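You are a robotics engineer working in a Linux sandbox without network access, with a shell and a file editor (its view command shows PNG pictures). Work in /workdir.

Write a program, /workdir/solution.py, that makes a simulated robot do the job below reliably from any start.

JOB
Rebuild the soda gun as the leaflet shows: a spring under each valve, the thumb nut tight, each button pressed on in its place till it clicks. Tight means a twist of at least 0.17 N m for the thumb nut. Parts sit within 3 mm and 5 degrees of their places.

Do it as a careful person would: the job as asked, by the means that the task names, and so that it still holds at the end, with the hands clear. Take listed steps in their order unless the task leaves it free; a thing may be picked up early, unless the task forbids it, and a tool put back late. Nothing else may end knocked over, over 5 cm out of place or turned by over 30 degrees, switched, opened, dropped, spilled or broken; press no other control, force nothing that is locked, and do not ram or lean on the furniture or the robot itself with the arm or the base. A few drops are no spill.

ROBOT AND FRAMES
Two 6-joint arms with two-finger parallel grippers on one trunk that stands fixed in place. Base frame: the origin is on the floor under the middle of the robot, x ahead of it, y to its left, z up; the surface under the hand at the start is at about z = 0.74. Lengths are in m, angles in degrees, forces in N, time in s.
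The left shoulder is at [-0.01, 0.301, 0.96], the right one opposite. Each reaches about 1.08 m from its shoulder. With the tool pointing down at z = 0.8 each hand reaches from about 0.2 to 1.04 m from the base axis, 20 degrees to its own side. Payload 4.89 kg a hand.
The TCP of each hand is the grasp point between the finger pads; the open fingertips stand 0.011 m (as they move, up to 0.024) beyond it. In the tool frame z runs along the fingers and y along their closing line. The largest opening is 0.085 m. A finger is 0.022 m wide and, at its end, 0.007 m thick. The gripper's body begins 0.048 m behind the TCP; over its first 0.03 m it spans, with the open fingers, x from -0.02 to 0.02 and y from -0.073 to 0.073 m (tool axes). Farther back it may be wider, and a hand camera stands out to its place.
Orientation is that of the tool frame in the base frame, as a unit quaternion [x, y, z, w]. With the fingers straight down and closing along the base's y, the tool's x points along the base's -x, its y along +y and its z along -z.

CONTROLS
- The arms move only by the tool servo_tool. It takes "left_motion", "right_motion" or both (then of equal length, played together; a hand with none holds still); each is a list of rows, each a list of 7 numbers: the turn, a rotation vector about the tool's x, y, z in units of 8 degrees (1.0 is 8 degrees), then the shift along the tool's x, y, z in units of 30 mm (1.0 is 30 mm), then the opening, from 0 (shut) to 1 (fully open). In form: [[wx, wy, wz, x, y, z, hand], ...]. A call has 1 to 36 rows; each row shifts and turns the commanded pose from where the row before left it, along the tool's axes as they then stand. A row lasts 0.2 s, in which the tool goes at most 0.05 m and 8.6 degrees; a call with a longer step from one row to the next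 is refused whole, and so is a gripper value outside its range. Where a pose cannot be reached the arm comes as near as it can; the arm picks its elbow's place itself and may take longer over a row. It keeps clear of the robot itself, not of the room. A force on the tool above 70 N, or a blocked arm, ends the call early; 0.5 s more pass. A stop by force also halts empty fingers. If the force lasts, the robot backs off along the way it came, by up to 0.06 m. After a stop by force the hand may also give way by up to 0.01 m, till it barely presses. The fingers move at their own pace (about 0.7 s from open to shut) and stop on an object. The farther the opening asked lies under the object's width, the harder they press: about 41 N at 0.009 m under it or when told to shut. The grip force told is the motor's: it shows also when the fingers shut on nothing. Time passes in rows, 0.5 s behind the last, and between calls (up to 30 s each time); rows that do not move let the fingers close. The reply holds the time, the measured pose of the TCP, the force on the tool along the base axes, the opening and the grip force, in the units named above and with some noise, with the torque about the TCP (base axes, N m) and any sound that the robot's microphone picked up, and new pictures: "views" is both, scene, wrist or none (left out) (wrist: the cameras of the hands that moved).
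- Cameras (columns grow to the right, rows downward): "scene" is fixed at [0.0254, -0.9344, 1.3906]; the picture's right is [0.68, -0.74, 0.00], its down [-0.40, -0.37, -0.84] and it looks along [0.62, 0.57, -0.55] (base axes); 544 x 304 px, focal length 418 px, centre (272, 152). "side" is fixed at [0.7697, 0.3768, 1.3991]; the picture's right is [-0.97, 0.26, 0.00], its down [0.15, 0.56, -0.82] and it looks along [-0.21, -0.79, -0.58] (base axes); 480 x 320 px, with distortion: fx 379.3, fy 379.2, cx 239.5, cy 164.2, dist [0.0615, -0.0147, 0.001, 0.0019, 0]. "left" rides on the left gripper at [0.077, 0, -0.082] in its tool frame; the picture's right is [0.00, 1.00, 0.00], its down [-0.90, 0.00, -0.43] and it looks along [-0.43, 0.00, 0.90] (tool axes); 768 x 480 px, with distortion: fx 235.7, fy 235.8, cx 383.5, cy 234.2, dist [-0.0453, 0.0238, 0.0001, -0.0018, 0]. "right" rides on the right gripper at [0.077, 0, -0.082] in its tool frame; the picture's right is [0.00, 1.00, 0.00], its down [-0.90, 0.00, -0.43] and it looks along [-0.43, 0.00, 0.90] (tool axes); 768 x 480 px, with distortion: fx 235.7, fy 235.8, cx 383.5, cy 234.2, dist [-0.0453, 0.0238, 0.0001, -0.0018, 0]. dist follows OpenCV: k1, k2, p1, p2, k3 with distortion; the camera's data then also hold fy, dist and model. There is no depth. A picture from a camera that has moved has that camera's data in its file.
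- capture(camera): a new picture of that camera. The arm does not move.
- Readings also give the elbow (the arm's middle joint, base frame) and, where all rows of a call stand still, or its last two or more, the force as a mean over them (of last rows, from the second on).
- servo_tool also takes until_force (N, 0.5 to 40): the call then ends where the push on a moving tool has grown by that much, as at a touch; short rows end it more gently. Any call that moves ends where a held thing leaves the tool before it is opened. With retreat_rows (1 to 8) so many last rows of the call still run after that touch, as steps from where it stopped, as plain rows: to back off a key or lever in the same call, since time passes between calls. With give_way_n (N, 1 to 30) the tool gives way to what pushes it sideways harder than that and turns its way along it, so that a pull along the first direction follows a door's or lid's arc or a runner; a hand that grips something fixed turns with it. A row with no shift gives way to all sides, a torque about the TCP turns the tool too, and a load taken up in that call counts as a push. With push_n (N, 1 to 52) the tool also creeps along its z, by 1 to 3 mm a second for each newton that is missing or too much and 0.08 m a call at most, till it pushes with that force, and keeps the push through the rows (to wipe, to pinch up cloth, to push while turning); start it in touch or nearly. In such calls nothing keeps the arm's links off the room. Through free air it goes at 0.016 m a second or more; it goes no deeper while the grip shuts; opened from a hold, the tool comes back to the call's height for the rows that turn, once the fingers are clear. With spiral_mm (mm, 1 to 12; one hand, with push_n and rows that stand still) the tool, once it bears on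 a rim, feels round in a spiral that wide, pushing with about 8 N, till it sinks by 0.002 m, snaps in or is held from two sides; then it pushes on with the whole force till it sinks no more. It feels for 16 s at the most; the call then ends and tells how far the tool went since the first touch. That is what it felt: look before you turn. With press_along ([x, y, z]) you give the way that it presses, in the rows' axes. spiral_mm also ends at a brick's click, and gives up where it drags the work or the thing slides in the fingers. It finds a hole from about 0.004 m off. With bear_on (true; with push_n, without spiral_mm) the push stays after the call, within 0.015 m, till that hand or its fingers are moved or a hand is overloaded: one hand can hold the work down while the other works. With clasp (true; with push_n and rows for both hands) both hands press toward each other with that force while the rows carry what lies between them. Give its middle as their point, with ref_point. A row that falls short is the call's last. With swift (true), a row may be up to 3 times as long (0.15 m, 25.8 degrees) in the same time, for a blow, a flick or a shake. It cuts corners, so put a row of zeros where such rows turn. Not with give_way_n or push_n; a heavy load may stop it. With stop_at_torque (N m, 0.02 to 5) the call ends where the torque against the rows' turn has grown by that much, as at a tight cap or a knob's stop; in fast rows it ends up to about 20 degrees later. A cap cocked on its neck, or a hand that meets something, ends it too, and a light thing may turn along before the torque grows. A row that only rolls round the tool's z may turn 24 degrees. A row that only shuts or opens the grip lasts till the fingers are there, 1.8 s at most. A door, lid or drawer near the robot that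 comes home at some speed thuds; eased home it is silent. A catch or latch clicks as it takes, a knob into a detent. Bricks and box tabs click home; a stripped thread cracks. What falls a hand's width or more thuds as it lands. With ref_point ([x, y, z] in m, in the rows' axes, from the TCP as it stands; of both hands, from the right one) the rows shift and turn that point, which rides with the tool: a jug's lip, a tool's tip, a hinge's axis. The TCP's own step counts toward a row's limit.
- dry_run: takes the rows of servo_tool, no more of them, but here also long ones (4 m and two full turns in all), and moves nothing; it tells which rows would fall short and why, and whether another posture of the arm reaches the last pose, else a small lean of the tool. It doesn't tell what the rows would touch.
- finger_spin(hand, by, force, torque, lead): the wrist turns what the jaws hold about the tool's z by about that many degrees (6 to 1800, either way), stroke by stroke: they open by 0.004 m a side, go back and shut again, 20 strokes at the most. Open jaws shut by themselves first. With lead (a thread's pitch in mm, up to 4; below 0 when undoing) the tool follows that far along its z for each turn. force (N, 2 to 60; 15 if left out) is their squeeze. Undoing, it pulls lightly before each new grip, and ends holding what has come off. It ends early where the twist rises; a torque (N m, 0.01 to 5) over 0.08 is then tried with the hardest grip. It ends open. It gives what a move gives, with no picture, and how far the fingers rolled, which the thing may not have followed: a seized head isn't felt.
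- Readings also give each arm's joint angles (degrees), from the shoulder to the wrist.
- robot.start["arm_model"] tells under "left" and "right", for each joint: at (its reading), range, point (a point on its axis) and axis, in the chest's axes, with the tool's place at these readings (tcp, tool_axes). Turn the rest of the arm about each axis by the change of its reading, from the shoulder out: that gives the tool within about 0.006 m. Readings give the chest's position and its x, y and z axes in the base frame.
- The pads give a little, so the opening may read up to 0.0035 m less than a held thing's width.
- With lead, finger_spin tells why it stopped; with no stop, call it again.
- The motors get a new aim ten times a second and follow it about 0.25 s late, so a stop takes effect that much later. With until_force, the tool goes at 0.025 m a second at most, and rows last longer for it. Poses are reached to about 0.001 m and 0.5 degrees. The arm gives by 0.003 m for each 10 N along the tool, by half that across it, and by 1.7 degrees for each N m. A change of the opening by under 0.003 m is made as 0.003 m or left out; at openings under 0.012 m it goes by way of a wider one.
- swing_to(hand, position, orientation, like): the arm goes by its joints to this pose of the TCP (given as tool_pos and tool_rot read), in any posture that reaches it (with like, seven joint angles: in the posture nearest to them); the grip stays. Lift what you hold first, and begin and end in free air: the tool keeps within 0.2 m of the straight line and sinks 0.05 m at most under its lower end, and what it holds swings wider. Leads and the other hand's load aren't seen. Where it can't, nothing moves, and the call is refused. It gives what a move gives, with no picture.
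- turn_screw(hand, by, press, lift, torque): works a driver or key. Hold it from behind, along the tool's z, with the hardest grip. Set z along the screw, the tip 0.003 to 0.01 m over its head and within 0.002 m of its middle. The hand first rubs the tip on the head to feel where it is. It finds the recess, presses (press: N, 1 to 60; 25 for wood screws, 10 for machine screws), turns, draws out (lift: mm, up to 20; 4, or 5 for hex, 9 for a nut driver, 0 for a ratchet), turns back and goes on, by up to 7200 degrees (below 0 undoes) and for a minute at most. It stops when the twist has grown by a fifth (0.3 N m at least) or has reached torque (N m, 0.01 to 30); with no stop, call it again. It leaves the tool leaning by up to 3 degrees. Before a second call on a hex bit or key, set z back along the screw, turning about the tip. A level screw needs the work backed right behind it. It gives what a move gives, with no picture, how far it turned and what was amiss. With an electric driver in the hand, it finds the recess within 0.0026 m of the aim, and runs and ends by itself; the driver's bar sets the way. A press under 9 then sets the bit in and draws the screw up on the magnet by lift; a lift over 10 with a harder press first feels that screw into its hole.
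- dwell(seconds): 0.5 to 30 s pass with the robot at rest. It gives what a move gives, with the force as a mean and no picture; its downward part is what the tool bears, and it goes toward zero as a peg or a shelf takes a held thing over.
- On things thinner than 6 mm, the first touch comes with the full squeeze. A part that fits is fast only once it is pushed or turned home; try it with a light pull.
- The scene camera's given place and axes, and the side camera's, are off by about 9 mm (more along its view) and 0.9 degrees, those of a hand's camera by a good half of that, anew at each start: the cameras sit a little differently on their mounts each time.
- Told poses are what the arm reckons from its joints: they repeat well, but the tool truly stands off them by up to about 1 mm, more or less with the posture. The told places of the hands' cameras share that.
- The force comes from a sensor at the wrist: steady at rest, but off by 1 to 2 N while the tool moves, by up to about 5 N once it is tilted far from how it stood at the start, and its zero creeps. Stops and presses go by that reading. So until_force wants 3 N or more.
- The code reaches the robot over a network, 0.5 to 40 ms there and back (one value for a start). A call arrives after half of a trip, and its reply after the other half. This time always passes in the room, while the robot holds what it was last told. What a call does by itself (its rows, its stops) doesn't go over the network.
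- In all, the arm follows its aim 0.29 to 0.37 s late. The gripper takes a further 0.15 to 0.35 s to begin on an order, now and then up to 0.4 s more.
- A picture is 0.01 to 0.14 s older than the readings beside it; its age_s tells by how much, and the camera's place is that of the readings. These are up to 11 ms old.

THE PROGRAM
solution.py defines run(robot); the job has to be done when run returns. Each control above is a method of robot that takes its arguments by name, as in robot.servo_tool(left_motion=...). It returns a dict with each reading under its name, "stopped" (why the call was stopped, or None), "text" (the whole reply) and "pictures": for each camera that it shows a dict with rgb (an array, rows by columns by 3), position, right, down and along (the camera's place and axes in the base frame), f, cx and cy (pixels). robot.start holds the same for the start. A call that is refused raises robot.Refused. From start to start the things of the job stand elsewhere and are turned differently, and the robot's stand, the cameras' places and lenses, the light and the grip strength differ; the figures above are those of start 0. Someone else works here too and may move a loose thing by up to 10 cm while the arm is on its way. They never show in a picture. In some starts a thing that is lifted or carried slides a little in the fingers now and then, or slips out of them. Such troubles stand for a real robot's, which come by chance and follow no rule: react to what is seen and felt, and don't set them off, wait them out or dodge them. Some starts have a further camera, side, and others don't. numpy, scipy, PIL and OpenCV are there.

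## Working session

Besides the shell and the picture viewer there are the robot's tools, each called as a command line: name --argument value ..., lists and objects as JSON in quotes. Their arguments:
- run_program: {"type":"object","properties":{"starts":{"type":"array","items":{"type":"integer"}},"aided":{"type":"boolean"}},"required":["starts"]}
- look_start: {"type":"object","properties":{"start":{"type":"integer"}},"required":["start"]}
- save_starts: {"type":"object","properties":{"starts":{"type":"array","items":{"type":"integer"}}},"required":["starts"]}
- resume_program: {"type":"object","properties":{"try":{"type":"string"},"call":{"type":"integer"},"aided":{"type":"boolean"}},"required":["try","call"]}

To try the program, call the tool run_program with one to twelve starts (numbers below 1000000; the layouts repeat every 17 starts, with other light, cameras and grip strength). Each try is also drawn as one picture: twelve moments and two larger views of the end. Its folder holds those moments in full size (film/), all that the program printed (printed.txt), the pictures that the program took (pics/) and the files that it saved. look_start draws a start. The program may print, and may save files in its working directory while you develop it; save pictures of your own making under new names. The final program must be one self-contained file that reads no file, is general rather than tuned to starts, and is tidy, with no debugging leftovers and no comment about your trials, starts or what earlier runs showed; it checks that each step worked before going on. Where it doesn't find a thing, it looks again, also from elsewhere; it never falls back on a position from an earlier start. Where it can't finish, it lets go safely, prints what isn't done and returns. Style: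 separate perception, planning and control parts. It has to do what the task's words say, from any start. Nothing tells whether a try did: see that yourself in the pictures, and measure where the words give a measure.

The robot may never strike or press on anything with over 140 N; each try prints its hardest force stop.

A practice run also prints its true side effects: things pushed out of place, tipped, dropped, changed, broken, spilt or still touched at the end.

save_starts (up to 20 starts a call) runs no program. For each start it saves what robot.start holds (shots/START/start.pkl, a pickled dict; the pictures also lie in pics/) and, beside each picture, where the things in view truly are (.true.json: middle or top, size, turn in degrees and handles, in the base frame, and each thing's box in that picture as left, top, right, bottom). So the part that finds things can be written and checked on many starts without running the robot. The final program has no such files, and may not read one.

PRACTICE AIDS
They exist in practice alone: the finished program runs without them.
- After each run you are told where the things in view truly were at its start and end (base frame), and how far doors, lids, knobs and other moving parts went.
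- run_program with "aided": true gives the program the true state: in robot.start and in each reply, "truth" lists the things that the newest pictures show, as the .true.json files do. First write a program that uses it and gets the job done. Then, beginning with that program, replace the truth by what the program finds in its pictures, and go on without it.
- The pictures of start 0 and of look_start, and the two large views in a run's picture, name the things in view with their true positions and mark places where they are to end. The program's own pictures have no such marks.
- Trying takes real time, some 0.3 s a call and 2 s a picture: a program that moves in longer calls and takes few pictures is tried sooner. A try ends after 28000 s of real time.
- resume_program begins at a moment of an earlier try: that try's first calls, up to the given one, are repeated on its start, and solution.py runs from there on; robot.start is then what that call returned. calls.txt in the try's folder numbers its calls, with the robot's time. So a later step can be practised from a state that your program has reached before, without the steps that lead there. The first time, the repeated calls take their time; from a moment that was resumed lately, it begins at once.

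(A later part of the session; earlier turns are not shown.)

```bash
cd /workdir; cat src/40_job.py
```

```text
class Handler:
    """Finds the things on the bench and brings them into the hand."""

    def __init__(self, robot):
        self.robot, self.arm = robot, Arm(robot)
        self.scene = None
        self.surveys = 0
        self.troubles = []      # places at which a look or a grasp came to nothing

    # ---- moving ----
    def travel(self, goal, load=None):
        """Go to a free pose, round the things on the bench; `load` is a box in the tool's frame."""
        boxes = hand_boxes(max(self.arm.width, self.arm.opening))
        if load is not None:
            boxes = np.concatenate([boxes, [load]])
        hub = self.scene.gun.p - [0.17, 0.0, 0.0]
        route = plan_route(self.arm.pose, goal, boxes, self.scene.obstacles(), hub)
        if route is None:
            raise Setback("no free way")
        self.arm.follow(route)

    def look_at(self, point, spin=None, **options):
        spin = self.arm.pose.spin if spin is None else spin
        pose = plan_look(point, max(self.arm.width, self.arm.opening), self.scene.obstacles(), spin, **options)
        if pose is None:
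            raise Setback("no place to look from")
        self.travel(pose)
        return self.arm.look()

    # ---- finding ----
    def explore(self):
        """Find the gun, calibrate the camera on it and map the bench."""
        self.robot.swing_to(hand="left", position=[0.40, 0.42, 1.15], orientation=[0, 1, 0, 0],
                            like=self.robot.start["left_joint angles"])
        gun, overviews = None, []
        for place in ([0.72, -0.28], [0.80, 0.05], [0.80, -0.55], [0.60, -0.1], [0.60, -0.45]):
            if gun and len(overviews) >= 3:
                break
            pose = Pose([*place, TABLE_Z + 0.34], 0, -12)
            if not overviews:
                self.arm.swing(pose)
            self.arm.follow([pose])
            overviews.append(self.look_and_centre())
            gun = gun or find_gun(overviews[-1], pose.p + [0.03, 0.0, 0.0], 0.25)
        if gun is None:
            raise Unfinished("the gun was not found")
        gun = self.calibrate_camera(gun)
        overviews = [View(view.picture, view.opening, self.arm.calibration) for view in overviews]
        self.scene = Scene(gun, find_leaflets(overviews, gun))
        self.survey(with_plate=True)

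    def look_and_centre(self):
        """A picture, after which the camera's told place is tied to the arm's."""
        view = self.arm.look()
        self.arm.calibration.offset = self.arm.calibration.offset + view.tool.p - self.arm.position
        return View(view.picture, view.opening, self.arm.calibration)

    def calibrate_camera(self, gun):
        """Look at the bores from all round to learn how the camera sits; returns the gun's exact frame."""
        calibration, views, offsets = self.arm.calibration, [], []
        self.arm.follow([within_reach(Pose([*gun.p[:2], TABLE_Z + 0.30]))])
        stations = [(0, 0.07, 0.0, 0.12), (90, 0.0, 0.0, 0.09), (90, 0.06, 0.05, 0.05),
                    (0, 0.0, 0.0, 0.07), (-90, 0.06, -0.05, 0.05), (-90, 0.0, 0.0, 0.09)]
        for lift in (0.0, 0.02):
            for spin, ahead, side, height in stations:
                place = gun.p + heading(spin) * ahead + heading(spin + 90) * side + UP * (height + lift)
                self.arm.follow([within_reach(Pose(place, spin))])
                views.append(self.look_and_centre())
                offsets.append(calibration.offset)
            calibration.offset = np.mean(offsets, axis=0)
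            views = [View(view.picture, view.opening, calibration) for view in views]
            mount, exact_gun, error = calibrate(views, gun)
            if error < 0.6:
                calibration.mount = mount
                calibration.white = white_balance(views[:1], exact_gun)
                return exact_gun
        raise Unfinished("the camera could not be calibrated on the gun")

    def survey(self, with_plate=False):
        """Look over the whole bench, each time from other places, and note where the loose things are."""
        scene, views = self.scene, []
        self.arm.opening = MAX_OPENING
        self.arm.follow([within_reach(Pose([*self.arm.pose.p[:2], TABLE_Z + 0.175], self.arm.pose.spin))])
        for pose in survey_poses(scene.gun, self.surveys % 3):
            self.travel(pose)
            views.append(self.arm.look())
        self.surveys += 1
        if with_plate:
            scene.plate = None
            scene.plate = find_plate(views, scene.solids())
            scene.rest = scene.rest or scene.plate
        scene.rack = scene.rack or find_rack(views, scene.gun, scene.solids())
        grid = level_grid([scene.gun.p[0] - 0.06, scene.gun.p[1] - 0.07, TABLE_Z + 0.007], 0.46, 0.002)
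        scene.clutter = find_clutter(views, scene, grid)
        scene.parts = []
        self.update_parts(views, grid)

    def update_parts(self, views, grid):
        """Replace what is known of the small parts where some pictures show the bench."""
        found, seen = spot_parts(views, self.scene, grid)
        shown = grid[ndi.binary_erosion(seen, iterations=6)]
        kept = [part for part in self.scene.parts
                if not np.any(np.linalg.norm((shown - part.centre)[:, :2], axis=1) < 0.002)
                and all(np.linalg.norm(part.centre - other.centre) > 0.012 for other in found)]
        self.scene.parts = kept + found

    def trouble_at(self, part):
        return sum(np.linalg.norm(place - part.centre) < 0.012 for place in self.troubles)

    def inspect(self, part):
        """A close look at a part and its neighbours; returns it as it now stands, or None."""
        self.arm.opening = 2 * part.radius + 0.012
        view = self.look_at(part.centre, self.scene.gun.yaw + 90 * self.trouble_at(part))
        for half in (0.055, 0.13):
            self.update_parts([view], level_grid([*part.centre[:2], TABLE_Z + 0.007], half, 0.002))
            same = [other for other in self.scene.parts
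                    if other.name == part.name and np.linalg.norm(other.centre - part.centre) < 0.012]
            if same:
                return same[0]
        return None

    def find(self, name):
        """A part of some name that has just been seen from close by."""
        surveys = 0
        while True:
            known = [part for part in self.scene.parts if part.name == name and self.trouble_at(part) < 4
                     and (part.doubt < 0.04 or surveys and not self.trouble_at(part))]
            if not known:
                if surveys == 3:
                    raise Unfinished(f"no {name} was found that can be taken")
                self.survey(with_plate=self.scene.plate is not None)
                surveys += 1
                continue
            part = min(known, key=lambda part: (self.trouble_at(part), max(part.doubt, 0.0),
                                                np.linalg.norm(part.centre - SHOULDER)))
            try:
                fresh = self.inspect(part)
            except Setback:
                fresh = None
            if fresh and fresh.doubt < (0.05 if self.trouble_at(part) else 0.0):
                return fresh
            self.troubles.append(part.centre)

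    # ---- grasping ----
    def take(self, grasp, squeeze=0.0):
        """Close on a thing and lift it; False if it isn't there or something is in the way."""
        arm = self.arm
        arm.opening = grasp.opening
        self.travel(grasp.hover)
        if arm.probe(grasp.pose, slow=0.0) < 0.0025 and -0.003 < arm.grip(squeeze) - grasp.width < 0.0018:
            arm.held_width = grasp.width
            return True
        arm.grip(grasp.opening)
        arm.play(between(arm.pose, grasp.hover, 0.012, 8))
        return False

    def lift(self, grasp):
        clear = grasp.pose.moved(UP * 0.007)
        self.arm.play(between(self.arm.pose, clear, 0.007, 8) + between(clear, grasp.hover, 0.012, 8))

    def fetch(self, name):
        """Bring a part into the upright hand; returns it in the tool's frame, and the grasp.

        A part that lies, or that the upright hand cannot get at, is first stood up in the open.
        """
        for _ in range(14):
            part = self.find(name)
            grasp = plan_grasp(part, self.scene.obstacles(without=part), self.scene.gun.yaw)
            if grasp is None:
                self.troubles.append(part.centre)
                self.make_room(part)
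                continue
            held = self.pick(part, grasp)
            if held and part.upright and grasp.pose.pitch == 0:
                return held, grasp
            if held:
                self.set_down(held, grasp)
        raise Unfinished(f"the {name} could not be picked up")

    def pick(self, part, grasp):
        """Lift a part; returns it in the tool's frame, or None."""
        self.scene.parts.remove(part)
        taken = False
        try:
            taken = self.take(grasp)
        finally:
            if not taken:
                self.scene.parts.append(part)
                self.troubles.append(part.centre)
        if not taken:
            return None
        self.lift(grasp)
        return replace(part, centre=grasp.pose.local(part.centre), axis=part.axis @ grasp.pose.R)

    def make_room(self, part):
        """Set the nearest neighbour of a hemmed-in part aside."""
        others = [other for other in self.scene.parts if other is not part and other.doubt < 0
                  and np.linalg.norm(other.centre - part.centre) < 0.17]
        for other in sorted(others, key=lambda other: np.linalg.norm(other.centre - part.centre)):
            obstacles = self.scene.obstacles(without=other)
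            if plan_grasp(other, obstacles, self.scene.gun.yaw) and (other := self.inspect(other)):
                grasp = plan_grasp(other, self.scene.obstacles(without=other), self.scene.gun.yaw)
                held = grasp and self.pick(other, grasp)
                if held:
                    self.set_down(held, grasp)
                return

    def set_down(self, held, grasp):
        """Put the held part on an open piece of the table."""
        plan = plan_set_down(held, grasp, self.scene)
        if plan is None:
            raise Unfinished("there is no room to set a part down")
        there, part = plan
        self.travel(there.pose.moved(UP * 0.03), load_box(held))
        self.arm.probe(there.pose.moved(-UP * 0.002))
        self.arm.grip(there.opening)
        self.arm.shift(there.hover.p - there.pose.p)
        self.scene.parts.append(part)


class Assembler:
    """The steps of the leaflet."""

    def __init__(self, robot):
        self.hands = Handler(robot)
        self.arm = self.hands.arm
        self.todo = [(f"spring {k + 1}", partial(self.fit_spring, k)) for k in range(6)]
        self.todo += [(f"valve spool {k + 1}", partial(self.fit_spool, k)) for k in range(6)]
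        self.todo += [("button plate", self.fit_plate), ("thumb nut", self.fit_nut)]
        self.todo += [(f"{colour} button", partial(self.fit_button, k)) for k, colour in enumerate(BUTTONS)]

    scene = property(lambda self: self.hands.scene)
    gun = property(lambda self: self.hands.scene.gun)

    def work(self):
        self.hands.explore()
        while self.todo:
            name, step = self.todo[0]
            if not any(self.attempt(step) for _ in range(6)):
                raise Unfinished(f"the {name} would not go in place")
            self.todo.pop(0)

    def attempt(self, step):
        try:
            return step()
        except Setback:
            self.arm.shift(UP * 0.03)
            self.hands.survey(with_plate=self.scene.plate is not None)
            return False

    def lower(self, contact, load, depth, entered, spiral=5):
        """From above a pose of first contact, sink by up to `depth`; returns how far it went.

        If it stays on the rim, above `entered`, the hand feels round for the way in.
        """
        hover = contact.moved(UP * (self.gun.p[2] + GUN_FITTINGS[1][2] + 0.012 + load[1][2] - contact.p[2]))
        self.hands.travel(hover, load)
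        self.arm.probe(contact.moved(-UP * depth), slow=depth + 0.005)
        if contact.p[2] - self.arm.position[2] < entered:
            self.arm.feel_for_hole(spiral)
        return contact.p[2] - self.arm.position[2]

    def contact_pose(self, held, point):
        """The pose in which the foot of a held part is at a point of the gun."""
        point = self.gun.world(point)
        spin = reachable_spin(point + UP * 0.06, self.gun.yaw, 180, self.arm.pose.spin)
        return Pose(point - Pose(np.zeros(3), spin).world(held.along(0.0)), spin)

    def release(self, width):
        self.arm.grip(width + 0.008)
        self.rise()

    def rise(self):
        self.arm.shift(UP * max(0.005, self.gun.p[2] + 0.075 - self.arm.pose.p[2]))

    def give_up_hold(self, held, grasp):
        """A part that would not go in is set down, to be seen and taken afresh."""
        self.rise()
        self.hands.set_down(held, grasp)
        return False

    def fit_spring(self, bore):
        held, grasp = self.hands.fetch("spring")
        if self.lower(self.contact_pose(held, BORES[bore]), load_box(held), 0.0065, 0.004) < 0.004:
            return self.give_up_hold(held, grasp)
        self.release(grasp.width)
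        return True

    def fit_spool(self, bore):
        held, grasp = self.hands.fetch("spool")
        if self.lower(self.contact_pose(held, BORES[bore]), load_box(held), 0.016, 0.006) < 0.006:
            return self.give_up_hold(held, grasp)
        self.release(grasp.width)
        return True

    def fit_plate(self):
        scene, hands, arm = self.scene, self.hands, self.arm
        if scene.plate is None:
            hands.survey(with_plate=True)
            return False
        arm.opening = PLATE_WIDTH + 0.012
        view = hands.look_at(scene.plate.world([np.mean(PLATE_ENDS), 0.0, 0.0]), wrap(scene.plate.yaw))
        plate = find_plate([view], gun_solids(self.gun))
        if plate is None:
            raise Setback("the plate has gone")
        scene.plate = plate
        grasp = plan_plate_grasp(plate, scene.obstacles(without=plate), self.gun)
        if grasp is None or not hands.take(grasp, PLATE_WIDTH - 0.018):
            return False
        scene.plate = None
        hands.lift(grasp)
        held = Frame(grasp.pose.R.T @ plate.R, grasp.pose.local(plate.p))
        corners = held.world(box_corners(*plate_box(PLATE_THICKNESS)))
        load = (corners.min(axis=0), corners.max(axis=0))

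        def contact_pose(held):
            point = self.gun.world([0.0, 0.0, 0.016 + PLATE_THICKNESS])
            spin = self.gun.yaw - bearing(Pose(np.zeros(3)).R @ held.R[:, 0])
            spin = reachable_spin(point + UP * 0.05, spin, 360, arm.pose.spin)
            return Pose(point - Pose(np.zeros(3), spin).world(held.p), spin)

        hands.travel(contact_pose(held).moved(UP * 0.02), load)
        view = arm.look()
        seen = refit_plate(view, Frame(view.tool.R @ held.R, view.tool.world(held.p)), 0.003)
        if seen:
            held = Frame(view.tool.R.T @ seen.R, view.tool.local(seen.p))
        if self.lower(contact_pose(held), load, 0.018, 0.006, spiral=4) < 0.006:
            raise Unfinished("the plate would not go on")
        self.release(PLATE_WIDTH + 0.004)
        return True

    def top_height(self, point):
        """How high above the gun's top face the shut fingertips meet something at a point of the gun."""
        self.arm.opening = 0.0
        point = self.gun.world(point)
        spin = reachable_spin(point + UP * 0.06, self.gun.yaw, 90, self.arm.pose.spin)
        self.arm.follow([Pose(point + UP * (fingertip(0.0) + 0.04), spin)])
        self.arm.grip(0.0)
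        self.arm.probe(Pose(point + UP * (fingertip(0.0) + 0.014), spin), slow=0.016)
        return self.arm.position[2] - fingertip(0.0) - self.gun.p[2]

    def fit_nut(self):
        held, grasp = self.hands.fetch("nut")
        if self.lower(self.contact_pose(held, STUD + UP * STUD_HEIGHT), load_box(held), 0.010, 0.003) < 0.003:
            return self.give_up_hold(held, grasp)
        tight = any(self.arm.screw(1800, torque) for torque in (0.28, 0.28, 0.28, 0.23))
        self.rise()
        height = self.top_height(STUD)
        self.rise()
        if not tight or abs(height - 0.0215) > 0.002:
            raise Unfinished("the thumb nut is not tight on the plate")
        return True

    def fit_button(self, bore):
        held, grasp = self.hands.fetch(BUTTONS[bore])
        if self.lower(self.contact_pose(held, BORES[bore] + UP * 0.016), load_box(held), 0.012, 0.005, 4) < 0.005:
            return self.give_up_hold(held, grasp)
        clicked = self.press(16)
        self.release(grasp.width - 0.002)
        if not clicked:
            self.top_height(BORES[bore])
            clicked = self.press(22)
            self.rise()
        return True

    def press(self, force):
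        """Push down from a touch; True if it clicks."""
        self.arm.probe(self.arm.pose.moved(-UP * 0.012), slow=0.012, force=force, step=0.001)
        return "snap" in self.arm.heard or "click" in self.arm.heard

    def leave(self):
        """Open the hand and take it away from the work."""
        self.arm.held_width = None
        self.arm.grip(min(self.arm.width + 0.008, MAX_OPENING))
        if self.scene:
            self.arm.shift(UP * max(0.005, TABLE_Z + 0.17 - self.arm.pose.p[2]))
            self.hands.travel(Pose([self.gun.p[0] - 0.2, self.gun.p[1], TABLE_Z + 0.26]))


def run(robot):
    assembler = Assembler(robot)
    try:
        assembler.work()
    except (Unfinished, Setback, robot.Refused) as reason:
        print(f"Stopped: {reason}. Not done: {', '.join(name for name, _ in assembler.todo)}.")
    assembler.leave()
```

```bash
cd /workdir; cat src/20_plan.py
```

```text
# ======================================================================
# Planning
# ======================================================================
def patch_points(origin, first, second, step):
    """Points on the parallelogram that two vectors span."""
    a, b = (np.linspace(0, 1, int(np.linalg.norm(side) / step) + 2) for side in (first, second))
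    return (origin + a[:, None, None] * first + b[None, :, None] * second).reshape(-1, 3)


def box_points(low, high, step=0.004):
    """Points on the top and the sides of a box."""
    low = np.array(low, float)
    x, y, z = np.diag(np.array(high) - low)
    faces = [(low + z, x, y), (low, x, z), (low + y, x, z), (low, y, z), (low + x, y, z)]
    return np.vstack([patch_points(*face, step) for face in faces])


@dataclass
class Scene:
    """What is known of the bench."""
    gun: Frame
    leaflets: list = field(default_factory=list)
    rack: Frame = None
    rest: Frame = None      # the block on which the plate lay, in the plate's frame
    plate: Frame = None     # while it is loose
    clutter: np.ndarray = field(default_factory=lambda: np.zeros((0, 3)))
    parts: list = field(default_factory=list)

    def flat_things(self, margin):
        """(frame, box) of the loose plate and of its rest."""
        things = []
        if self.plate:
            things.append((self.plate, plate_box(self.plate.p[2] - TABLE_Z, margin)))
        if self.rest:
            things.append((self.rest, plate_box(self.rest.p[2] - TABLE_Z, margin - 0.005)))
        return things

    def solids(self, margin=0.003):
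        """The corners of the convex things that block the sight."""
        return (gun_solids(self.gun, margin) + [self.gun.world(box_corners(*GUN_FITTINGS))]
                + [leaflet_solid(*leaflet, margin) for leaflet in self.leaflets]
                + [frame.world(box_corners(*box)) for frame, box in self.flat_things(margin)])

    def level(self, point, radius=1.0):
        """The height of what a part of some radius at this place rests on."""
        if self.rack:
            place = self.rack.local(point)[:2]
            if np.all(np.abs(place) < RACK_BOX[1][:2]):
                in_dimple = radius < 0.007 and np.linalg.norm(DIMPLES[:, :2] - place, axis=1).min() < 0.007
                return self.rack.p[2] + in_dimple * DIMPLES[0, 2]
        place = self.gun.local(point)[:2]
        if np.all(place > GUN_FOOT[0][:2]) and np.all(place < GUN_FOOT[1][:2]):
            return self.gun.p[2] + GUN_FOOT[1][2]
        return TABLE_Z

    def misleading(self, point):
        """Whether corners, screws or clutter at a place could pass for a spring."""
        spots = [self.gun.world(box_corners(*(np.array(GUN_FOOT) + [[0.006], [-0.006]]))), self.clutter]
        spots += [self.rack.world(box_corners(*RACK_BOX))] if self.rack else []
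        return np.linalg.norm((np.vstack(spots) - point)[:, :2], axis=1).min() < 0.014 or point[0] > self.far

    def in_clutter(self, point):
        tall = self.clutter[self.clutter[:, 2] > TABLE_Z + 0.04]
        return bool(np.any(np.linalg.norm((tall - point)[:, :2], axis=1) < 0.004))

    @property
    def far(self):
        """The x beyond which the hand might meet the wall behind the leaflets."""
        return self.gun.p[0] + 0.29

    def obstacles(self, without=None):
        """Points on all things but one."""
        clouds = [self.gun.world(box_points(*box)) for box in GUN_BOXES + [GUN_FOOT, GUN_FITTINGS]]
        clouds += [frame.world(box_points(*box)) for frame, box in self.flat_things(0.0)
                   if without is None or without is not self.plate]
        if self.rack:
            clouds.append(self.rack.world(box_points(*RACK_BOX)))
        for leaflet in self.leaflets:
            corners = leaflet_solid(*leaflet, 0.001)
            clouds.append(patch_points(corners[2], corners[3] - corners[2], corners[4] - corners[2], 0.007))
            for foot, top, back in corners[2:].reshape(3, 2, 3).swapaxes(0, 1):
                clouds += [np.linspace(foot + share * (back - foot), top, 30) for share in np.linspace(0, 1, 20)]
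        clouds.append(patch_points([self.far + 0.02, -0.9, TABLE_Z], np.array([0, 1.3, 0]), 0.35 * UP, 0.02))
        clutter = self.clutter
        for part in self.parts:
            if part.doubt < 0.04:
                clutter = clutter[(np.linalg.norm((clutter - part.centre)[:, :2], axis=1) > part.radius + 0.009)
                                  | (clutter[:, 2] > TABLE_Z + 0.04)]
                clouds += [part.circle(radius, height, 12) for radius, low, high in SHAPES[part.kind]
                           for height in (low, (low + high) / 2, high) if part is not without]
        return np.vstack(clouds + [clutter])


def arm_posture(pose):
    """The middle lines of wrist and forearm, or None if the pose is out of the arm's reach."""
    wrist = pose.p - WRIST_LENGTH * pose.R[:, 2]
    span = wrist - SHOULDER
    distance = np.linalg.norm(span[:2])
    if distance < 0.26:
        return None
    turn = bearing(span) - np.degrees(np.arcsin(WRIST_SIDE / distance))
    side = heading(turn + 90)
    link = unit(np.cross(pose.R[:, 2], side))
    roll = np.degrees(np.arctan2(np.cross(pose.R[:, 0], link) @ pose.R[:, 2], -pose.R[:, 0] @ link))
    knuckle = wrist - WRIST_LINK * link
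    end = knuckle - WRIST_SIDE * side
    stretch = np.linalg.norm(end - SHOULDER)
    if not 0.17 < stretch < UPPER_ARM + FOREARM - 0.006 or abs(roll) > 168 or abs(turn - pose.spin - roll) > 120:
        return None
    along = (UPPER_ARM ** 2 - FOREARM ** 2 + stretch ** 2) / (2 * stretch)
    line = (end - SHOULDER) / stretch
    elbow = SHOULDER + along * line + np.sqrt(UPPER_ARM ** 2 - along ** 2) * np.cross(line, side)
    return np.array([[wrist - 0.025 * pose.R[:, 2], wrist], [wrist, knuckle - 0.025 * link],
                     [knuckle, end - 0.02 * side], [end, elbow]])


def hand_boxes(opening):
    """Boxes that enclose the hand and its camera, in the tool's frame."""
    inner, tip = opening / 2, fingertip(opening)
    knuckle, elbow = inner + 0.032, 0.066 + 0.165 * inner
    boxes = [((-0.011, inner, tip - 0.007), (0.011, inner + 0.0075, tip)),
             ((-0.011, inner, tip - 0.044), (0.011, inner + 0.0135, tip - 0.007)),
             ((-0.014, inner - 0.002, tip - 0.060), (0.014, knuckle, tip - 0.042)),
             ((-0.019, 0.0, -0.060), (0.019, 0.4 * knuckle + 0.6 * elbow, tip - 0.058)),
             ((-0.020, 0.0, -0.100), (0.020, elbow, -0.058))]
    boxes += [((a[0], -b[1], a[2]), (b[0], -a[1], b[2])) for a, b in boxes]
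    boxes += [((-0.038, -0.038, -0.21), (0.038, 0.038, -0.095)),
              ((-0.057, -0.019, -0.13), (-0.028, 0.019, -0.081)),
              ((0.030, -0.017, -0.126), (0.104, 0.017, -0.082))]
    return np.array(boxes)


def load_box(part):
    """A box about a part that is given in the tool's frame."""
    points = np.vstack([part.circle(part.radius, height) for height in (0.0, part.length)])
    return points.min(axis=0), points.max(axis=0)


def box_distance(points, boxes):
    """The least distance from some points to some boxes; negative inside."""
    if not len(points):
        return np.inf
    gaps = np.maximum(boxes[:, 0] - points[:, None], points[:, None] - boxes[:, 1])
    return float(np.min(np.linalg.norm(gaps.clip(0), axis=-1) + gaps.max(axis=-1).clip(max=0)))


def segment_distance(points, start, end):
    if not len(points):
        return np.inf
    share = ((points - start) @ (end - start) / np.sum((end - start) ** 2)).clip(0, 1)
    return float(np.linalg.norm(points - start - share[:, None] * (end - start), axis=1).min())


def clearance(pose, boxes, obstacles):
    """How far hand and wrist stay from the obstacles, up to 0.02; minus infinity out of reach."""
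    links = arm_posture(pose)
    if links is None:
        return -np.inf
    points = pose.local(obstacles)
    low, high = boxes[:, 0].min(axis=0) - 0.02, boxes[:, 1].max(axis=0) + 0.02
    gap = box_distance(points[np.all((points > low) & (points < high), axis=1)], boxes)
    high_ones = obstacles[obstacles[:, 2] > links[..., 2].min() - 0.07]
    return min(0.02, gap, *(segment_distance(high_ones, *link) - 0.045 for link in links))


def within_reach(pose):
    """The pose, drawn toward the shoulder as far as is needed to reach it."""
    inward = unit((SHOULDER - pose.p) * [1, 1, 0])
    poses = (pose.moved(inward * shift) for shift in np.arange(0, 0.3, 0.004))
    return next((pose for pose in poses if arm_posture(pose) is not None), pose)


def between(start, end, step, turn_step):
    """Evenly spaced poses after `start` up to `end`."""
    count = max(np.linalg.norm(end.p - start.p) / step,
                np.hypot(end.pitch - start.pitch, end.spin - start.spin) / turn_step)
    count = int(np.ceil(count - 1e-6))
    return [start.toward(end, (k + 1) / count) for k in range(count)]


def plan_route(start, goal, boxes, obstacles, hub):
    """Waypoints from one free pose to another, as low and direct as the obstacles allow."""
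    def lifted(pose, z, like=None):
        like = like or pose
        return within_reach(Pose([*pose.p[:2], max(z, pose.p[2])], like.spin, like.pitch))

    def routes():
        if np.linalg.norm(goal.p - start.p) < 0.1:
            yield [goal]
        for z in (TABLE_Z + 0.095, TABLE_Z + 0.125, TABLE_Z + 0.155, TABLE_Z + 0.19):
            up, over = lifted(start, z), lifted(goal, z)
            yield [up, over, goal]
            yield [up, lifted(start, z, goal), over, goal]
            yield [up, lifted(goal, z, start), over, goal]
        for z in (TABLE_Z + 0.12, TABLE_Z + 0.16, TABLE_Z + 0.2):
            out, back = (lifted(pose.moved(-pose.R[:, 2] * 0.05), z) for pose in (start, goal))
            middle = Pose([*hub[:2], z])
            yield [out, lifted(middle, z, start), lifted(middle, z, goal), back, goal]

    wanted = min(0.012, *(clearance(pose, boxes, obstacles) - 0.001 for pose in (start, goal)))
    best = (-np.inf, None)
    for route in routes():
        least = np.inf
        for pose in (pose for a, b in zip([start] + route, route) for pose in between(a, b, 0.015, 8)):
            least = min(least, clearance(pose, boxes, obstacles))
            if least <= best[0]:
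                break
        if least >= wanted and least > -np.inf:
            return route
        best = max(best, (least, route), key=lambda entry: entry[0])
    return best[1] if best[0] > min(0.002, wanted - 0.002) else None


def camera_pose(place, spin, pitch):
    """The pose of the tool that puts the camera at a place."""
    return Pose(place - Pose(np.zeros(3), spin, pitch).world(CAMERA_PLACE), spin, pitch)


def plan_look(target, opening, obstacles, spin, heights=(0.135, 0.16, 0.19, 0.23)):
    """A free pose from which the camera sees a point from as near and as steeply above as it can, or None."""
    boxes = hand_boxes(opening)
    others = obstacles[np.linalg.norm(obstacles - target, axis=1) > 0.02]
    options = [(height + 0.8 * back + 0.0005 * abs(pitch) + 0.00012 * abs(turn - spin), height, back, turn, pitch)
               for height in heights for back in (0.0, 0.03, 0.07, 0.12, 0.18) for pitch in (0, 20, -20, -40)
               for turn in (spin, *range(-150, 181, 30))]
    for _, height, back, turn, pitch in sorted(options):
        camera = target + UP * height - heading(turn) * back
        pose = camera_pose(camera, turn, pitch)
        sight = unit(pose.local(target) - CAMERA_PLACE)
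        if (pose.p[2] > TABLE_Z + 0.065 and sight @ CAMERA_AXES[:, 2] > 0.82 and arm_posture(pose) is not None
                and box_distance(CAMERA_PLACE + np.outer(np.arange(0.03, 0.15, 0.005), sight), boxes[:10]) > 0.01
                and segment_distance(others, target, camera) > 0.011
                and clearance(pose, boxes, obstacles) > 0.012):
            return pose
    return None


@dataclass
class Grasp:
    """A way to hold a part: `turn` is the change of pitch with which to set it down again."""
    pose: Pose
    width: float
    turn: float = 0.0

    opening = property(lambda self: self.width + 0.012)
    hover = property(lambda self: self.pose.moved(UP * 0.012 - self.pose.R[:, 2] * 0.028))


GRIP_HEIGHT = {"spring": 0.007, "spool": 0.017, "nut": 0.005, "button": 0.007}
PAD_GAP = 0.0015    # between a fingertip and the surface under it


def pad_pose(point, inset, width, spin, pitch):
    """The pose in which the fingertips' edges pass a point at `inset` from their lower corners."""
    tool = Pose(np.zeros(3), spin, pitch)
    upward = tool.R[:, 0] * np.sign(tool.R[2, 0] + 1e-9)
    return Pose(point + upward * (PAD_HALF_WIDTH - inset) - tool.R[:, 2] * fingertip(width), spin, pitch)


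def plain_grasp(part, spin, pitch, turn=0.0):
    """A grasp across a standing part, or on a lying one from above."""
    inset = PAD_HALF_WIDTH * (1 - 0.6 * min(1.0, abs(pitch) / 45))
    rise = inset * np.sin(np.radians(abs(pitch))) + PAD_GAP
    if part.lying:
        lengthwise = abs(heading(spin) @ part.axis) < 0.5
        point = part.along(SHAPES[part.kind][0][2] / 2) + UP * (rise - part.radius)
        width = part.length if lengthwise else 2 * part.radius
    else:
        point = part.centre + UP * (max(GRIP_HEIGHT[part.kind], rise + 0.001) - part.length / 2)
        width = 2 * SHAPES[part.kind][-1][0]
    return Grasp(pad_pose(point, inset, width, spin, pitch), width, turn)


def raising_grasp(part, spin, pitch):
    """A slanting grasp on the top end of a lying part; a quarter turn of the hand then stands it up."""
    slant = np.radians(abs(pitch))
    inset = (part.radius - PAD_GAP) / np.sin(slant)
    height = 0.0205 if part.kind == "spool" else (2 * PAD_HALF_WIDTH - inset) * np.cos(slant) - 0.001
    width = 2 * SHAPES[part.kind][-1][0]
    return Grasp(pad_pose(part.along(height), inset, width, spin, pitch), width, -90.0 * np.sign(pitch))


def grasp_choices(part):
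    """Lists of grasps, the most useful kind first: ready to fit, ready to turn, only to move."""
    spins = np.arange(-170, 200, 10.0)
    leaning = (10, -10, 20, -20, 30, -30, 40, -40)
    if part.upright:
        yield [plain_grasp(part, spin, 0) for spin in spins]
        yield [plain_grasp(part, spin, pitch) for spin in spins for pitch in leaning]
    elif part.lying:
        yaw = bearing(part.axis)
        ends = [part, replace(part, axis=-part.axis)] if part.kind in ("spring", "nut") else [part]
        yield [raising_grasp(end, bearing(end.axis * pitch) + lap, pitch)
               for end in ends for pitch in (50, -40) for lap in (0, 360)]
        yield [plain_grasp(part, yaw + turn, pitch) for turn in range(-360, 361, 180) for pitch in (0, *leaning)]
        if part.kind != "spool":
            yield [plain_grasp(part, yaw + turn, pitch) for turn in range(-270, 451, 180) for pitch in (0, *leaning)]
    else:
        yield [plain_grasp(part, spin, pitch, -90.0 * np.sign(pitch)) for spin in spins for pitch in (50, -40)]
        yield [plain_grasp(part, spin, pitch) for spin in spins for pitch in (0, *leaning)]


def grasp_clearance(grasp, obstacles):
    boxes = hand_boxes(grasp.opening)
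    least = np.inf
    for share in (0.0, 1.0, 0.5):
        least = min(least, clearance(grasp.pose.toward(grasp.hover, share), boxes, obstacles))
        if least < 0:
            break
    return least


def best_grasp(grasps, obstacles, spin):
    """(clearance, grasp): a clear one that leans little and is near a spin."""
    def cost(grasp):
        return 1e-4 * abs(grasp.pose.pitch) + 8e-6 * abs(grasp.pose.spin - spin)

    best = (-np.inf, -np.inf, None)
    for grasp in sorted(grasps, key=cost):
        if best[0] >= 0.009 - cost(grasp):
            break
        gap = grasp_clearance(grasp, obstacles)
        worth = min(gap, 0.009, 3 * gap - 0.007) - cost(grasp)
        best = max(best, (worth, gap, grasp), key=lambda entry: entry[0])
    return best[1:]


def plan_grasp(part, obstacles, spin):
    """The most useful grasp that is clear of other things, or None."""
    tight = []
    for grasps in grasp_choices(part):
        gap, grasp = best_grasp(grasps, obstacles, spin)
        if gap > 0.0035:
            return grasp
        tight.append((gap, grasp))
    gap, grasp = max(tight, key=lambda entry: entry[0])
    return grasp if gap > 0.0005 else None


def plan_set_down(held, grasp, scene):
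    """Where to set a held part (given in the tool's frame) down in the open: (grasp there, part there), or None."""
    obstacles = scene.obstacles()
    grid = level_grid([scene.gun.p[0] - 0.14, scene.gun.p[1] - 0.12, TABLE_Z + 0.01], 0.3, 0.02).reshape(-1, 3)
    distance = np.linalg.norm((grid - SHOULDER)[:, :2], axis=1)
    grid = grid[(distance > 0.42) & (distance < 0.72) & (grid[:, 0] > 0.42) & (grid[:, 0] < scene.gun.p[0])]
    room = cKDTree(obstacles).query(grid)[0].clip(0, 0.09) - 0.04 * np.linalg.norm(grid - scene.gun.p, axis=1)
    pitch = grasp.pose.pitch + grasp.turn
    for spot in grid[np.argsort(-room)[:12]]:
        options = []
        for spin in np.arange(-170, 200, 15.0):
            tool = Pose(np.zeros(3), spin, pitch)
            part = replace(held, centre=spot, axis=tool.R @ held.axis)
            tool = tool.moved(part.resting(TABLE_Z, part.axis).centre - tool.world(held.centre))
            lowest = tool.world(box_corners(*hand_boxes(grasp.width)[0]))[:, 2].min()
            options.append(Grasp(tool.moved(UP * max(0.0, TABLE_Z + 0.0005 - lowest)), grasp.width))
        gap, best = best_grasp(options, obstacles, grasp.pose.spin)
        if gap > 0.008:
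            part = replace(held, centre=spot, axis=best.pose.R @ held.axis)
            return best, part.resting(TABLE_Z, part.axis)
    return None


def plan_plate_grasp(plate, obstacles, gun):
    """A clear grasp across the plate, as near its middle as may be, or None."""
    depth = min(0.0075, plate.p[2] - TABLE_Z - 0.001)
    middle = np.mean(PLATE_ENDS)
    best = (-np.inf, None)
    for shift in np.arange(-0.045, 0.046, 0.005):
        point = plate.world([middle + shift, 0.0, -depth])
        for turn in range(-360, 361, 180):
            grasp = Grasp(pad_pose(point, PAD_HALF_WIDTH, PLATE_WIDTH, plate.yaw + turn, 0), PLATE_WIDTH)
            gap = min(grasp_clearance(grasp, obstacles), 0.005)
            worth = gap - 0.07 * abs(shift) - 5e-6 * abs(grasp.pose.spin - gun.yaw) - 0.001 * (turn % 360 != 0)
            if gap > 0.0005:
                best = max(best, (worth, grasp), key=lambda entry: entry[0])
    return best[1]


def reachable_spin(point, yaw, step, near):
    """Of the spins yaw + k * step at which the upright tool reaches a point, the one nearest another."""
    spins = [spin for spin in yaw + np.arange(-360, 361, step) if arm_posture(Pose(point, spin)) is not None]
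    return min(spins, key=lambda spin: abs(spin - near), default=yaw)


def survey_poses(gun, style):
    """Poses from which to see the bench about the gun; each style looks from elsewhere."""
    if style == 0:
        spin, columns, rows = 0, (0.06, -0.12, -0.30), (0.22, 0.0, -0.25)
    else:
        spin, columns = (-90 if style == 1 else 90), (0.075, -0.11, -0.33)
        rows = np.array([0.26, 0.09, -0.08, -0.25, -0.42]) + heading(spin)[1] * 0.05
    poses = [within_reach(Pose([gun.p[0] + x, gun.p[1] + y, TABLE_Z + 0.175], spin))
             for k, x in enumerate(columns) for y in rows[::(-1) ** k]]
    return [pose for pose in poses if arm_posture(pose) is not None]
```

```bash
cd /workdir; cat src/10_view.py src/12_scene.py
```

```text
# ======================================================================
# Perception
# ======================================================================
@dataclass
class Calibration:
    """What has to be learnt about the hand camera at each start."""
    offset: np.ndarray = field(default_factory=lambda: np.zeros(3))    # of its told place from the arm's
    mount: np.ndarray = field(default_factory=lambda: np.zeros(6))     # rotation vector and shift
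    white: np.ndarray = field(default_factory=lambda: np.ones(3))      # gains that make the table grey


class View:
    """One picture of the hand camera, with the camera's corrected pose."""

    def __init__(self, picture, opening, calibration):
        self.rgb = (np.asarray(picture["rgb"]) * calibration.white).astype(np.float32)
        self.gray = self.rgb.mean(axis=2)
        self.picture, self.opening = picture, opening
        self.focal = np.array([picture["f"], picture.get("fy", picture["f"])], float)
        self.centre = np.array([picture["cx"], picture["cy"]], float)
        self.dist = np.array(picture.get("dist", np.zeros(5)), float)
        axes = np.array([picture["right"], picture["down"], picture["along"]], float).T
        self.told = Frame(Rotation.from_matrix(axes).as_matrix(), np.array(picture["position"]) - calibration.offset)
        turn = self.told.R @ Rotation.from_matrix(CAMERA_AXES).as_matrix().T
        self.tool = Frame(turn, self.told.p - turn @ CAMERA_PLACE)
        self.correct(calibration.mount)

    def correct(self, correction):
        """Apply the mount's error: a rotation vector and a shift, in the camera's axes."""
        self.camera = Frame(self.told.R @ Rotation.from_rotvec(correction[:3]).as_matrix(),
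                            self.told.world(correction[3:]))
        return self

    @cached_property
    def edges(self):
        layers = zip(tones(self.rgb, 30), (0.8, 1.1, 1.1), (1.0, 0.6, 0.3))
        return edge_field([cv2.GaussianBlur(layer, (0, 0), blur) * gain for layer, blur, gain in layers])

    def scale(self, point):
        """Pixels per metre at a point."""
        return self.focal[0] / max(self.camera.local(point)[2], 0.02)

    def project(self, points):
        q = self.camera.local(points)
        depth = np.maximum(q[..., 2], 1e-3)
        x, y = np.clip(q[..., 0] / depth, -3, 3), np.clip(q[..., 1] / depth, -3, 3)
        k1, k2, p1, p2, k3 = self.dist
        r = x * x + y * y
        gain = 1 + r * (k1 + r * (k2 + r * k3))
        bent = np.stack([x * gain + 2 * p1 * x * y + p2 * (r + 2 * x * x),
                         y * gain + p1 * (r + 2 * y * y) + 2 * p2 * x * y], axis=-1)
        return bent * self.focal + self.centre

    def rays(self, pixels):
        matrix = np.array([[self.focal[0], 0, self.centre[0]], [0, self.focal[1], self.centre[1]], [0, 0, 1]])
        flat = cv2.undistortPointsIter(np.asarray(pixels, float).reshape(-1, 1, 2), matrix, self.dist,
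                                       None, None, (cv2.TERM_CRITERIA_COUNT, 30, 0)).reshape(-1, 2)
        return np.c_[flat, np.ones(len(flat))] @ self.camera.R.T

    def at_height(self, point, z):
        """Where the line of sight through a point meets the level z."""
        ray = np.asarray(point) - self.camera.p
        return self.camera.p + ray * ((z - self.camera.p[2]) / ray[..., 2:])

    def sample(self, points, image=None, interpolation=cv2.INTER_CUBIC):
        """The picture's values at a two-dimensional array of points in space."""
        pixels = self.project(points).astype(np.float32)
        return cv2.remap(self.gray if image is None else image, pixels[..., 0], pixels[..., 1], interpolation)

    def outline(self, corners):
        """The convex hull of some points, as a polygon in the picture."""
        return cv2.convexHull(np.round(self.project(corners)).astype(np.int32))

    def visible(self, grid, solids=()):
        """Which points of a level grid are in the picture and behind neither the hand nor a convex solid."""
        mask = np.ones(self.gray.shape, np.uint8)
        for points in hand_silhouette(self.opening):
            cv2.fillConvexPoly(mask, self.outline(self.tool.world(points)), 0)
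        mask[[0, -1], :] = mask[:, [0, -1]] = 0
        seen = self.sample(grid, cv2.erode(mask, np.ones((7, 7), np.uint8)), cv2.INTER_NEAREST)
        for corners in solids:
            corners = np.minimum(corners, [np.inf, np.inf, self.camera.p[2] - 0.02])
            paint(seen, grid, self.at_height(corners, grid[0, 0, 2]), 0)
        return seen > 0


def box_corners(low, high):
    return np.array([[x, y, z] for x in (low[0], high[0]) for y in (low[1], high[1]) for z in (low[2], high[2])])


def hand_silhouette(opening):
    """Convex pieces of the gripper that the hand camera sees, in the tool's frame."""
    inner, tip = opening / 2, fingertip(opening)
    pieces = [box_corners((-0.02, -0.045, -0.075), (0.022, 0.045, -0.046))]
    for side in (1, -1):
        pad = box_corners((-0.011, inner, tip - 0.040), (0.011, inner + 0.014, tip))
        link = np.vstack([box_corners((-0.015, inner - 0.002, tip - 0.052), (0.015, inner + 0.034, tip - 0.038)),
                          box_corners((-0.019, 0.006, -0.072), (0.020, 0.078, -0.066))])
        pieces += [pad * [1, side, 1], link * [1, side, 1]]
    return pieces


def level_grid(centre, half, step):
    """A level square grid of points about a centre."""
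    ticks = np.arange(-round(half / step), round(half / step) + 1) * step
    return np.stack(np.meshgrid(ticks, ticks, [0.0], indexing="ij"), axis=-1)[:, :, 0] + centre


def paint(image, grid, points, value):
    """Fill the convex hull of some points in an image that is laid out like a level grid."""
    cells = (np.asarray(points)[:, :2] - grid[0, 0, :2]) / (grid[1, 0, 0] - grid[0, 0, 0])
    hull = cv2.convexHull(np.round(16 * cells[:, ::-1].clip(-5000, 5000)).astype(np.int32))
    return cv2.fillConvexPoly(image, hull, value, cv2.LINE_8, 4)


def fit_hole(view, centre, radius, search, normal=UP):
    """Middle and contrast of a dark round hole near `centre`, in the plane through it."""
    across = unit(np.cross(normal, [0.6, 0.8, 0.1]))
    angles = np.linspace(0, 2 * np.pi, 40, endpoint=False)
    spokes = np.outer(np.cos(angles), across) + np.outer(np.sin(angles), np.cross(normal, across))
    centre = np.array(centre, float)
    for reach in (search, 0.001, 0.0008):
        radii = radius + np.arange(-reach, reach, 1e-4)
        profile = view.sample(centre + radii[None, :, None] * spokes[:, None, :])
        profile = ndi.uniform_filter1d(profile, 3, axis=0, mode="wrap")
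        slope = ndi.gaussian_filter1d(profile, 3, axis=1, order=1, mode="nearest")
        edge = radii[slope.argmax(axis=1)]
        design = np.c_[np.cos(angles), np.sin(angles), np.ones(len(angles))]
        fit = least_squares(lambda q: design @ q - edge, [0, 0, radius], loss="soft_l1", f_scale=1e-4)
        centre += fit.x[0] * across + fit.x[1] * np.cross(normal, across)
    return centre, float(np.median(np.abs(fit.fun)))


def fit_level_frame(model, seen):
    """The level frame that best carries model points onto seen ones."""
    a, b = model - model.mean(axis=0), seen - seen.mean(axis=0)
    yaw = np.degrees(np.arctan2(np.sum(a[:, 0] * b[:, 1] - a[:, 1] * b[:, 0]), np.sum(a[:, :2] * b[:, :2])))
    frame = Frame.level(np.zeros(3), yaw)
    return Frame(frame.R, seen.mean(axis=0) - frame.world(model.mean(axis=0)))


def match_holes(view, grid, holes, radius, solids=()):
    """Search a level grid for a pattern of dark holes; returns (score, frame)."""
    step = grid[1, 0, 0] - grid[0, 0, 0]
    picture = np.log(ndi.gaussian_filter(view.sample(grid), 0.0007 / step).clip(0) + 6)
    span = int(np.ceil((radius + 0.004) / step))
    x, y = np.mgrid[-span:span + 1, -span:span + 1] * step
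    distance = np.hypot(x, y)
    inside = (distance < 0.8 * radius).astype(np.float32)
    ring = (distance > radius + 0.0007) & (distance < radius + 0.0037)
    sectors = [(ring & (x * a > 0) & (y * b > 0)).astype(np.float32) for a in (1, -1) for b in (1, -1)]
    darkness = (np.min([cv2.filter2D(picture, -1, k / k.sum()) for k in sectors], axis=0)
                - cv2.filter2D(picture, -1, inside / inside.sum()))
    darkness *= view.visible(grid, solids)
    darkness = np.sqrt(darkness.clip(0, 1.0)).astype(np.float32)
    best = (0.0, None)
    for yaw in np.arange(0, 360, 3.0):
        shifts = Frame.level(np.zeros(3), yaw).world(holes)[:, :2] / step
        layers = [cv2.warpAffine(darkness, np.float32([[1, 0, -j], [0, 1, -i]]), darkness.shape[::-1])
                  for i, j in shifts]
        score = 0.5 * (np.mean(layers, axis=0) + np.min(layers, axis=0))
        peak = np.unravel_index(score.argmax(), score.shape)
        if score[peak] > best[0]:
            best = (float(score[peak]), Frame.level(grid[peak], yaw))
    return best


def find_gun(view, near, half):
    """The gun's frame from its six empty bores, or None."""
    grid = level_grid([near[0], near[1], TABLE_Z + GUN_HEIGHT], half, 0.0015)
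    score, gun = match_holes(view, grid, BORES, BORE_RADIUS)
    if score < 0.5:
        return None
    lane = np.array([[[x, y, 0.0] for x in np.linspace(0.09, 0.17, 9)] for y in (-0.008, 0.0, 0.008)])
    ahead, behind = (np.median(view.sample(gun.world(lane * [sign, 1, 1]))) for sign in (1, -1))
    if ahead > behind:
        gun = Frame.level(gun.p, gun.yaw + 180)
    return fit_level_frame(BORES, np.array([fit_hole(view, b, BORE_RADIUS, 0.003)[0] for b in gun.world(BORES)]))


def bore_pixels(view, gun, reach):
    """Where the middles of the six bores lie in a picture, or None if they are not all clear."""
    shifts = np.concatenate([level_grid(UP * z, reach, 0.001).reshape(-1, 1, 3)
                             for z in np.linspace(-reach, reach, 7)])
    rim = np.array([heading(angle) for angle in range(0, 360, 30)]) * BORE_RADIUS
    inner, outer = (np.log(view.sample(gun.world((BORES[:, None] + k * rim).reshape(-1, 3) + shifts)).clip(0) + 6)
                    for k in (0.75, 1.25))
    shift = shifts[np.argmax((outer - inner).mean(axis=1)), 0]
    fits = [fit_hole(view, bore, BORE_RADIUS, 0.0016) for bore in gun.world(BORES + shift)]
    if max(scatter for _, scatter in fits) > 0.0005:
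        return None
    return view.project(np.array([centre for centre, _ in fits]))


def calibrate(views, gun):
    """The camera mount's error and the gun's frame from pictures of the bores at several turns.

    The height of the gun's top face is taken as known.  Returns the correction,
    the frame and the residual in pixels.
    """
    def frame(q):
        return Frame.level(gun.p + [q[6], q[7], 0.0], gun.yaw + np.degrees(q[8]))

    def residual(q, seen):
        bores = frame(q).world(BORES)
        misses = [(view.correct(q[:6]).project(bores) - pixels).ravel() for view, pixels in seen]
        return np.concatenate(misses + [5 * q[:3], 10 * q[3:6]])

    guess, error = np.zeros(9), np.inf
    for reach in (0.016, 0.004):
        seen = [(view, bore_pixels(view.correct(guess[:6]), frame(guess), reach)) for view in views]
        seen = [(view, pixels) for view, pixels in seen if pixels is not None]
        if len(seen) < 4:
            return guess[:6], frame(guess), np.inf
        fit = least_squares(residual, guess, args=(seen,), x_scale=1e-3, loss="soft_l1", f_scale=0.3)
        guess, error = fit.x, float(np.sqrt(np.mean(fit.fun ** 2)))
    return guess[:6], frame(guess), error
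def white_balance(views, gun):
    """Gains that make the table in front of the gun neutral grey."""
    grid = level_grid(gun.world([0.05, 0.0, -GUN_HEIGHT]), 0.15, 0.003)
    colours = np.vstack([view.sample(grid, view.rgb)[view.visible(grid, gun_solids(gun))] for view in views])
    tint = np.median((colours + 1) / (colours + 1).mean(axis=1, keepdims=True), axis=0)
    return 110.0 / np.median(colours) / tint


def gun_solids(gun, margin=0.003):
    return [gun.world(box_corners(np.array(low) - margin, np.array(high) + margin)) for low, high in GUN_BOXES]


def tones(rgb, floor=8):
    """Log brightness, warmth (red over blue) and greenness of white-balanced colours."""
    red, green, blue = np.moveaxis(np.log(rgb.clip(0) + floor), -1, 0)
    return np.log(rgb.clip(0).mean(axis=-1) + floor), red - blue, 2 * green - red - blue


def mosaic(views, grid, solids=()):
    """Colours of a level grid, each from the nearest view that sees it, and where any view does."""
    rgb, nearest = np.zeros(grid.shape, np.float32), np.full(grid.shape[:2], np.inf)
    for view in views:
        distance = np.where(view.visible(grid, solids), np.linalg.norm(grid - view.camera.p, axis=-1), np.inf)
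        better = distance < nearest
        rgb[better], nearest[better] = view.sample(grid, view.rgb)[better], distance[better]
    seen = np.isfinite(nearest)
    rgb[~seen] = np.median(rgb[seen]) if seen.any() else 0
    return rgb, seen


def find_leaflets(views, gun):
    """The cream cards that stand on the table: for each a frame amid its lower edge, and its width."""
    grid = level_grid([gun.p[0] + 0.2, gun.p[1] + 0.2, TABLE_Z + 0.003], 0.7, 0.003)
    rgb, seen = mosaic(views, grid, gun_solids(gun))
    light, warmth, _ = tones(cv2.GaussianBlur(rgb, (0, 0), 1))
    card = seen & (warmth > 0.06) & (warmth < 0.3) & (light > np.log(100))
    card = ndi.binary_opening(ndi.binary_closing(card, iterations=1), np.ones((3, 3)))
    labels, count = ndi.label(card)
    leaflets = []
    for label in 1 + np.flatnonzero(np.bincount(labels.ravel())[1:] > 1500):
        points = grid[labels == label]
        fronts = []
        for yaw in np.arange(-40, 40.1, 0.5):
            depth = points @ heading(yaw)
            edges = depth.min() + np.arange(-0.008, 0.06, 0.001)
            nearer = np.searchsorted(np.sort(depth), edges)
            step = nearer[16:] - 2 * nearer[8:-8] + nearer[:-16]
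            fronts.append((step.max(), yaw, edges[8 + step.argmax()]))
        _, yaw, edge = max(fronts)
        along = points[np.abs(points @ heading(yaw) - edge - 0.009) < 0.009] @ heading(yaw + 90)
        low, high = np.percentile(along, [0.5, 99.5])
        middle = heading(yaw) * (edge - 0.002) + heading(yaw + 90) * (low + high) / 2 + UP * TABLE_Z
        if high - low > 0.15 and middle[0] < gun.p[0] + 0.4:
            leaflets.append((Frame.level(middle, yaw), high - low + 0.008))
    return leaflets


def leaflet_solid(frame, width, margin=0.003):
    """The corners of a leaflet on its stand, in pairs from side to side."""
    height = width / np.sqrt(2) * np.sin(np.radians(LEAFLET_LEAN))
    depth = height / np.tan(np.radians(LEAFLET_LEAN))
    section = [(-margin, 0.0), (-margin, 0.006), (depth - margin, height + 0.006), (depth + 0.02, 0.0)]
    return frame.world([[x, side * (width / 2 + margin), z] for x, z in section for side in (1, -1)])


def find_rack(views, gun, solids):
    """The frame of the flat black rack, by its outline, or None."""
    grid = level_grid([*gun.world([0.05, -0.12, 0])[:2], TABLE_Z + RACK_SIZE[2]], 0.36, 0.002)
    rgb, seen = mosaic(views, grid, solids)
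    light = cv2.GaussianBlur(tones(rgb)[0], (0, 0), 0.8)
    seen = ndi.binary_erosion(seen, iterations=3)
    slopes = [(np.tanh(np.gradient(light, axis=axis) / 0.05) * seen).astype(np.float32) for axis in (0, 1)]
    half = np.array(RACK_SIZE[:2]) / 2
    sides = [(np.linspace(half * [a, b], half * [c, d], round(half[int(a == c)] / 0.001)), [(a + c) / 2, (b + d) / 2])
             for a, b, c, d in ((1, -1, 1, 1), (-1, -1, -1, 1), (-1, 1, 1, 1), (-1, -1, 1, -1))]
    points = np.vstack([line for line, _ in sides])
    normals = np.vstack([np.tile(normal, (len(line), 1)) for line, normal in sides])
    best = (0.5, None)
    for yaw in np.arange(0, 180, 1.5):
        turn = turn_about(UP, yaw)[:2, :2]
        cells = tuple(np.round(points @ turn.T / 0.002).astype(int).T + 75)
        score = 0
        for axis in (0, 1):
            kernel = np.zeros((151, 151), np.float32)
            np.add.at(kernel, cells, normals @ turn[axis] / len(points))
            score = score + cv2.filter2D(slopes[axis], -1, kernel, borderType=cv2.BORDER_CONSTANT)
        peak = np.unravel_index(score.argmax(), score.shape)
        if score[peak] > best[0]:
            best = (float(score[peak]), Frame.level(grid[peak], yaw))
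    return best[1]


def find_plate(views, solids):
    """The frame of the button plate from its seven holes, on its rest or flat on the table, or None."""
    matches = []
    for height in (PLATE_REST + PLATE_THICKNESS, PLATE_THICKNESS):
        for view in views:
            centre = view.at_height(view.camera.world([0.0, -0.25, 1.0]), TABLE_Z + height)
            grid = level_grid(centre, 0.18, 0.0013)
            matches.append((*match_holes(view, grid, PLATE_HOLES, PLATE_HOLE_RADIUS, solids), view))
        for score, frame, view in sorted(matches, key=lambda match: -match[0])[:3]:
            plate = score > 0.45 and refit_plate(view, frame)
            if plate and -0.003 < plate.p[2] - TABLE_Z - PLATE_THICKNESS < PLATE_REST + 0.003:
                return plate
    return None


def refit_plate(view, plate, search=0.002):
    """The plate's frame, its height included, from one picture of its holes; None if they don't fit."""
    seen = np.array([fit_hole(view, hole, PLATE_HOLE_RADIUS, search)[0] for hole in plate.world(PLATE_HOLES)])
    spread = [np.linalg.norm(points - points.mean(axis=0)) for points in (PLATE_HOLES, seen)]
    seen = view.camera.p + (seen - view.camera.p) * spread[0] / spread[1]
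    plate = fit_level_frame(PLATE_HOLES, seen)
    return plate if np.abs(plate.world(PLATE_HOLES) - seen).max() < 0.0012 else None


def plate_box(depth, margin=0.0):
    return ((PLATE_ENDS[0] - margin, -PLATE_WIDTH / 2 - margin, -depth),
            (PLATE_ENDS[1] + margin, PLATE_WIDTH / 2 + margin, 0.0))
```

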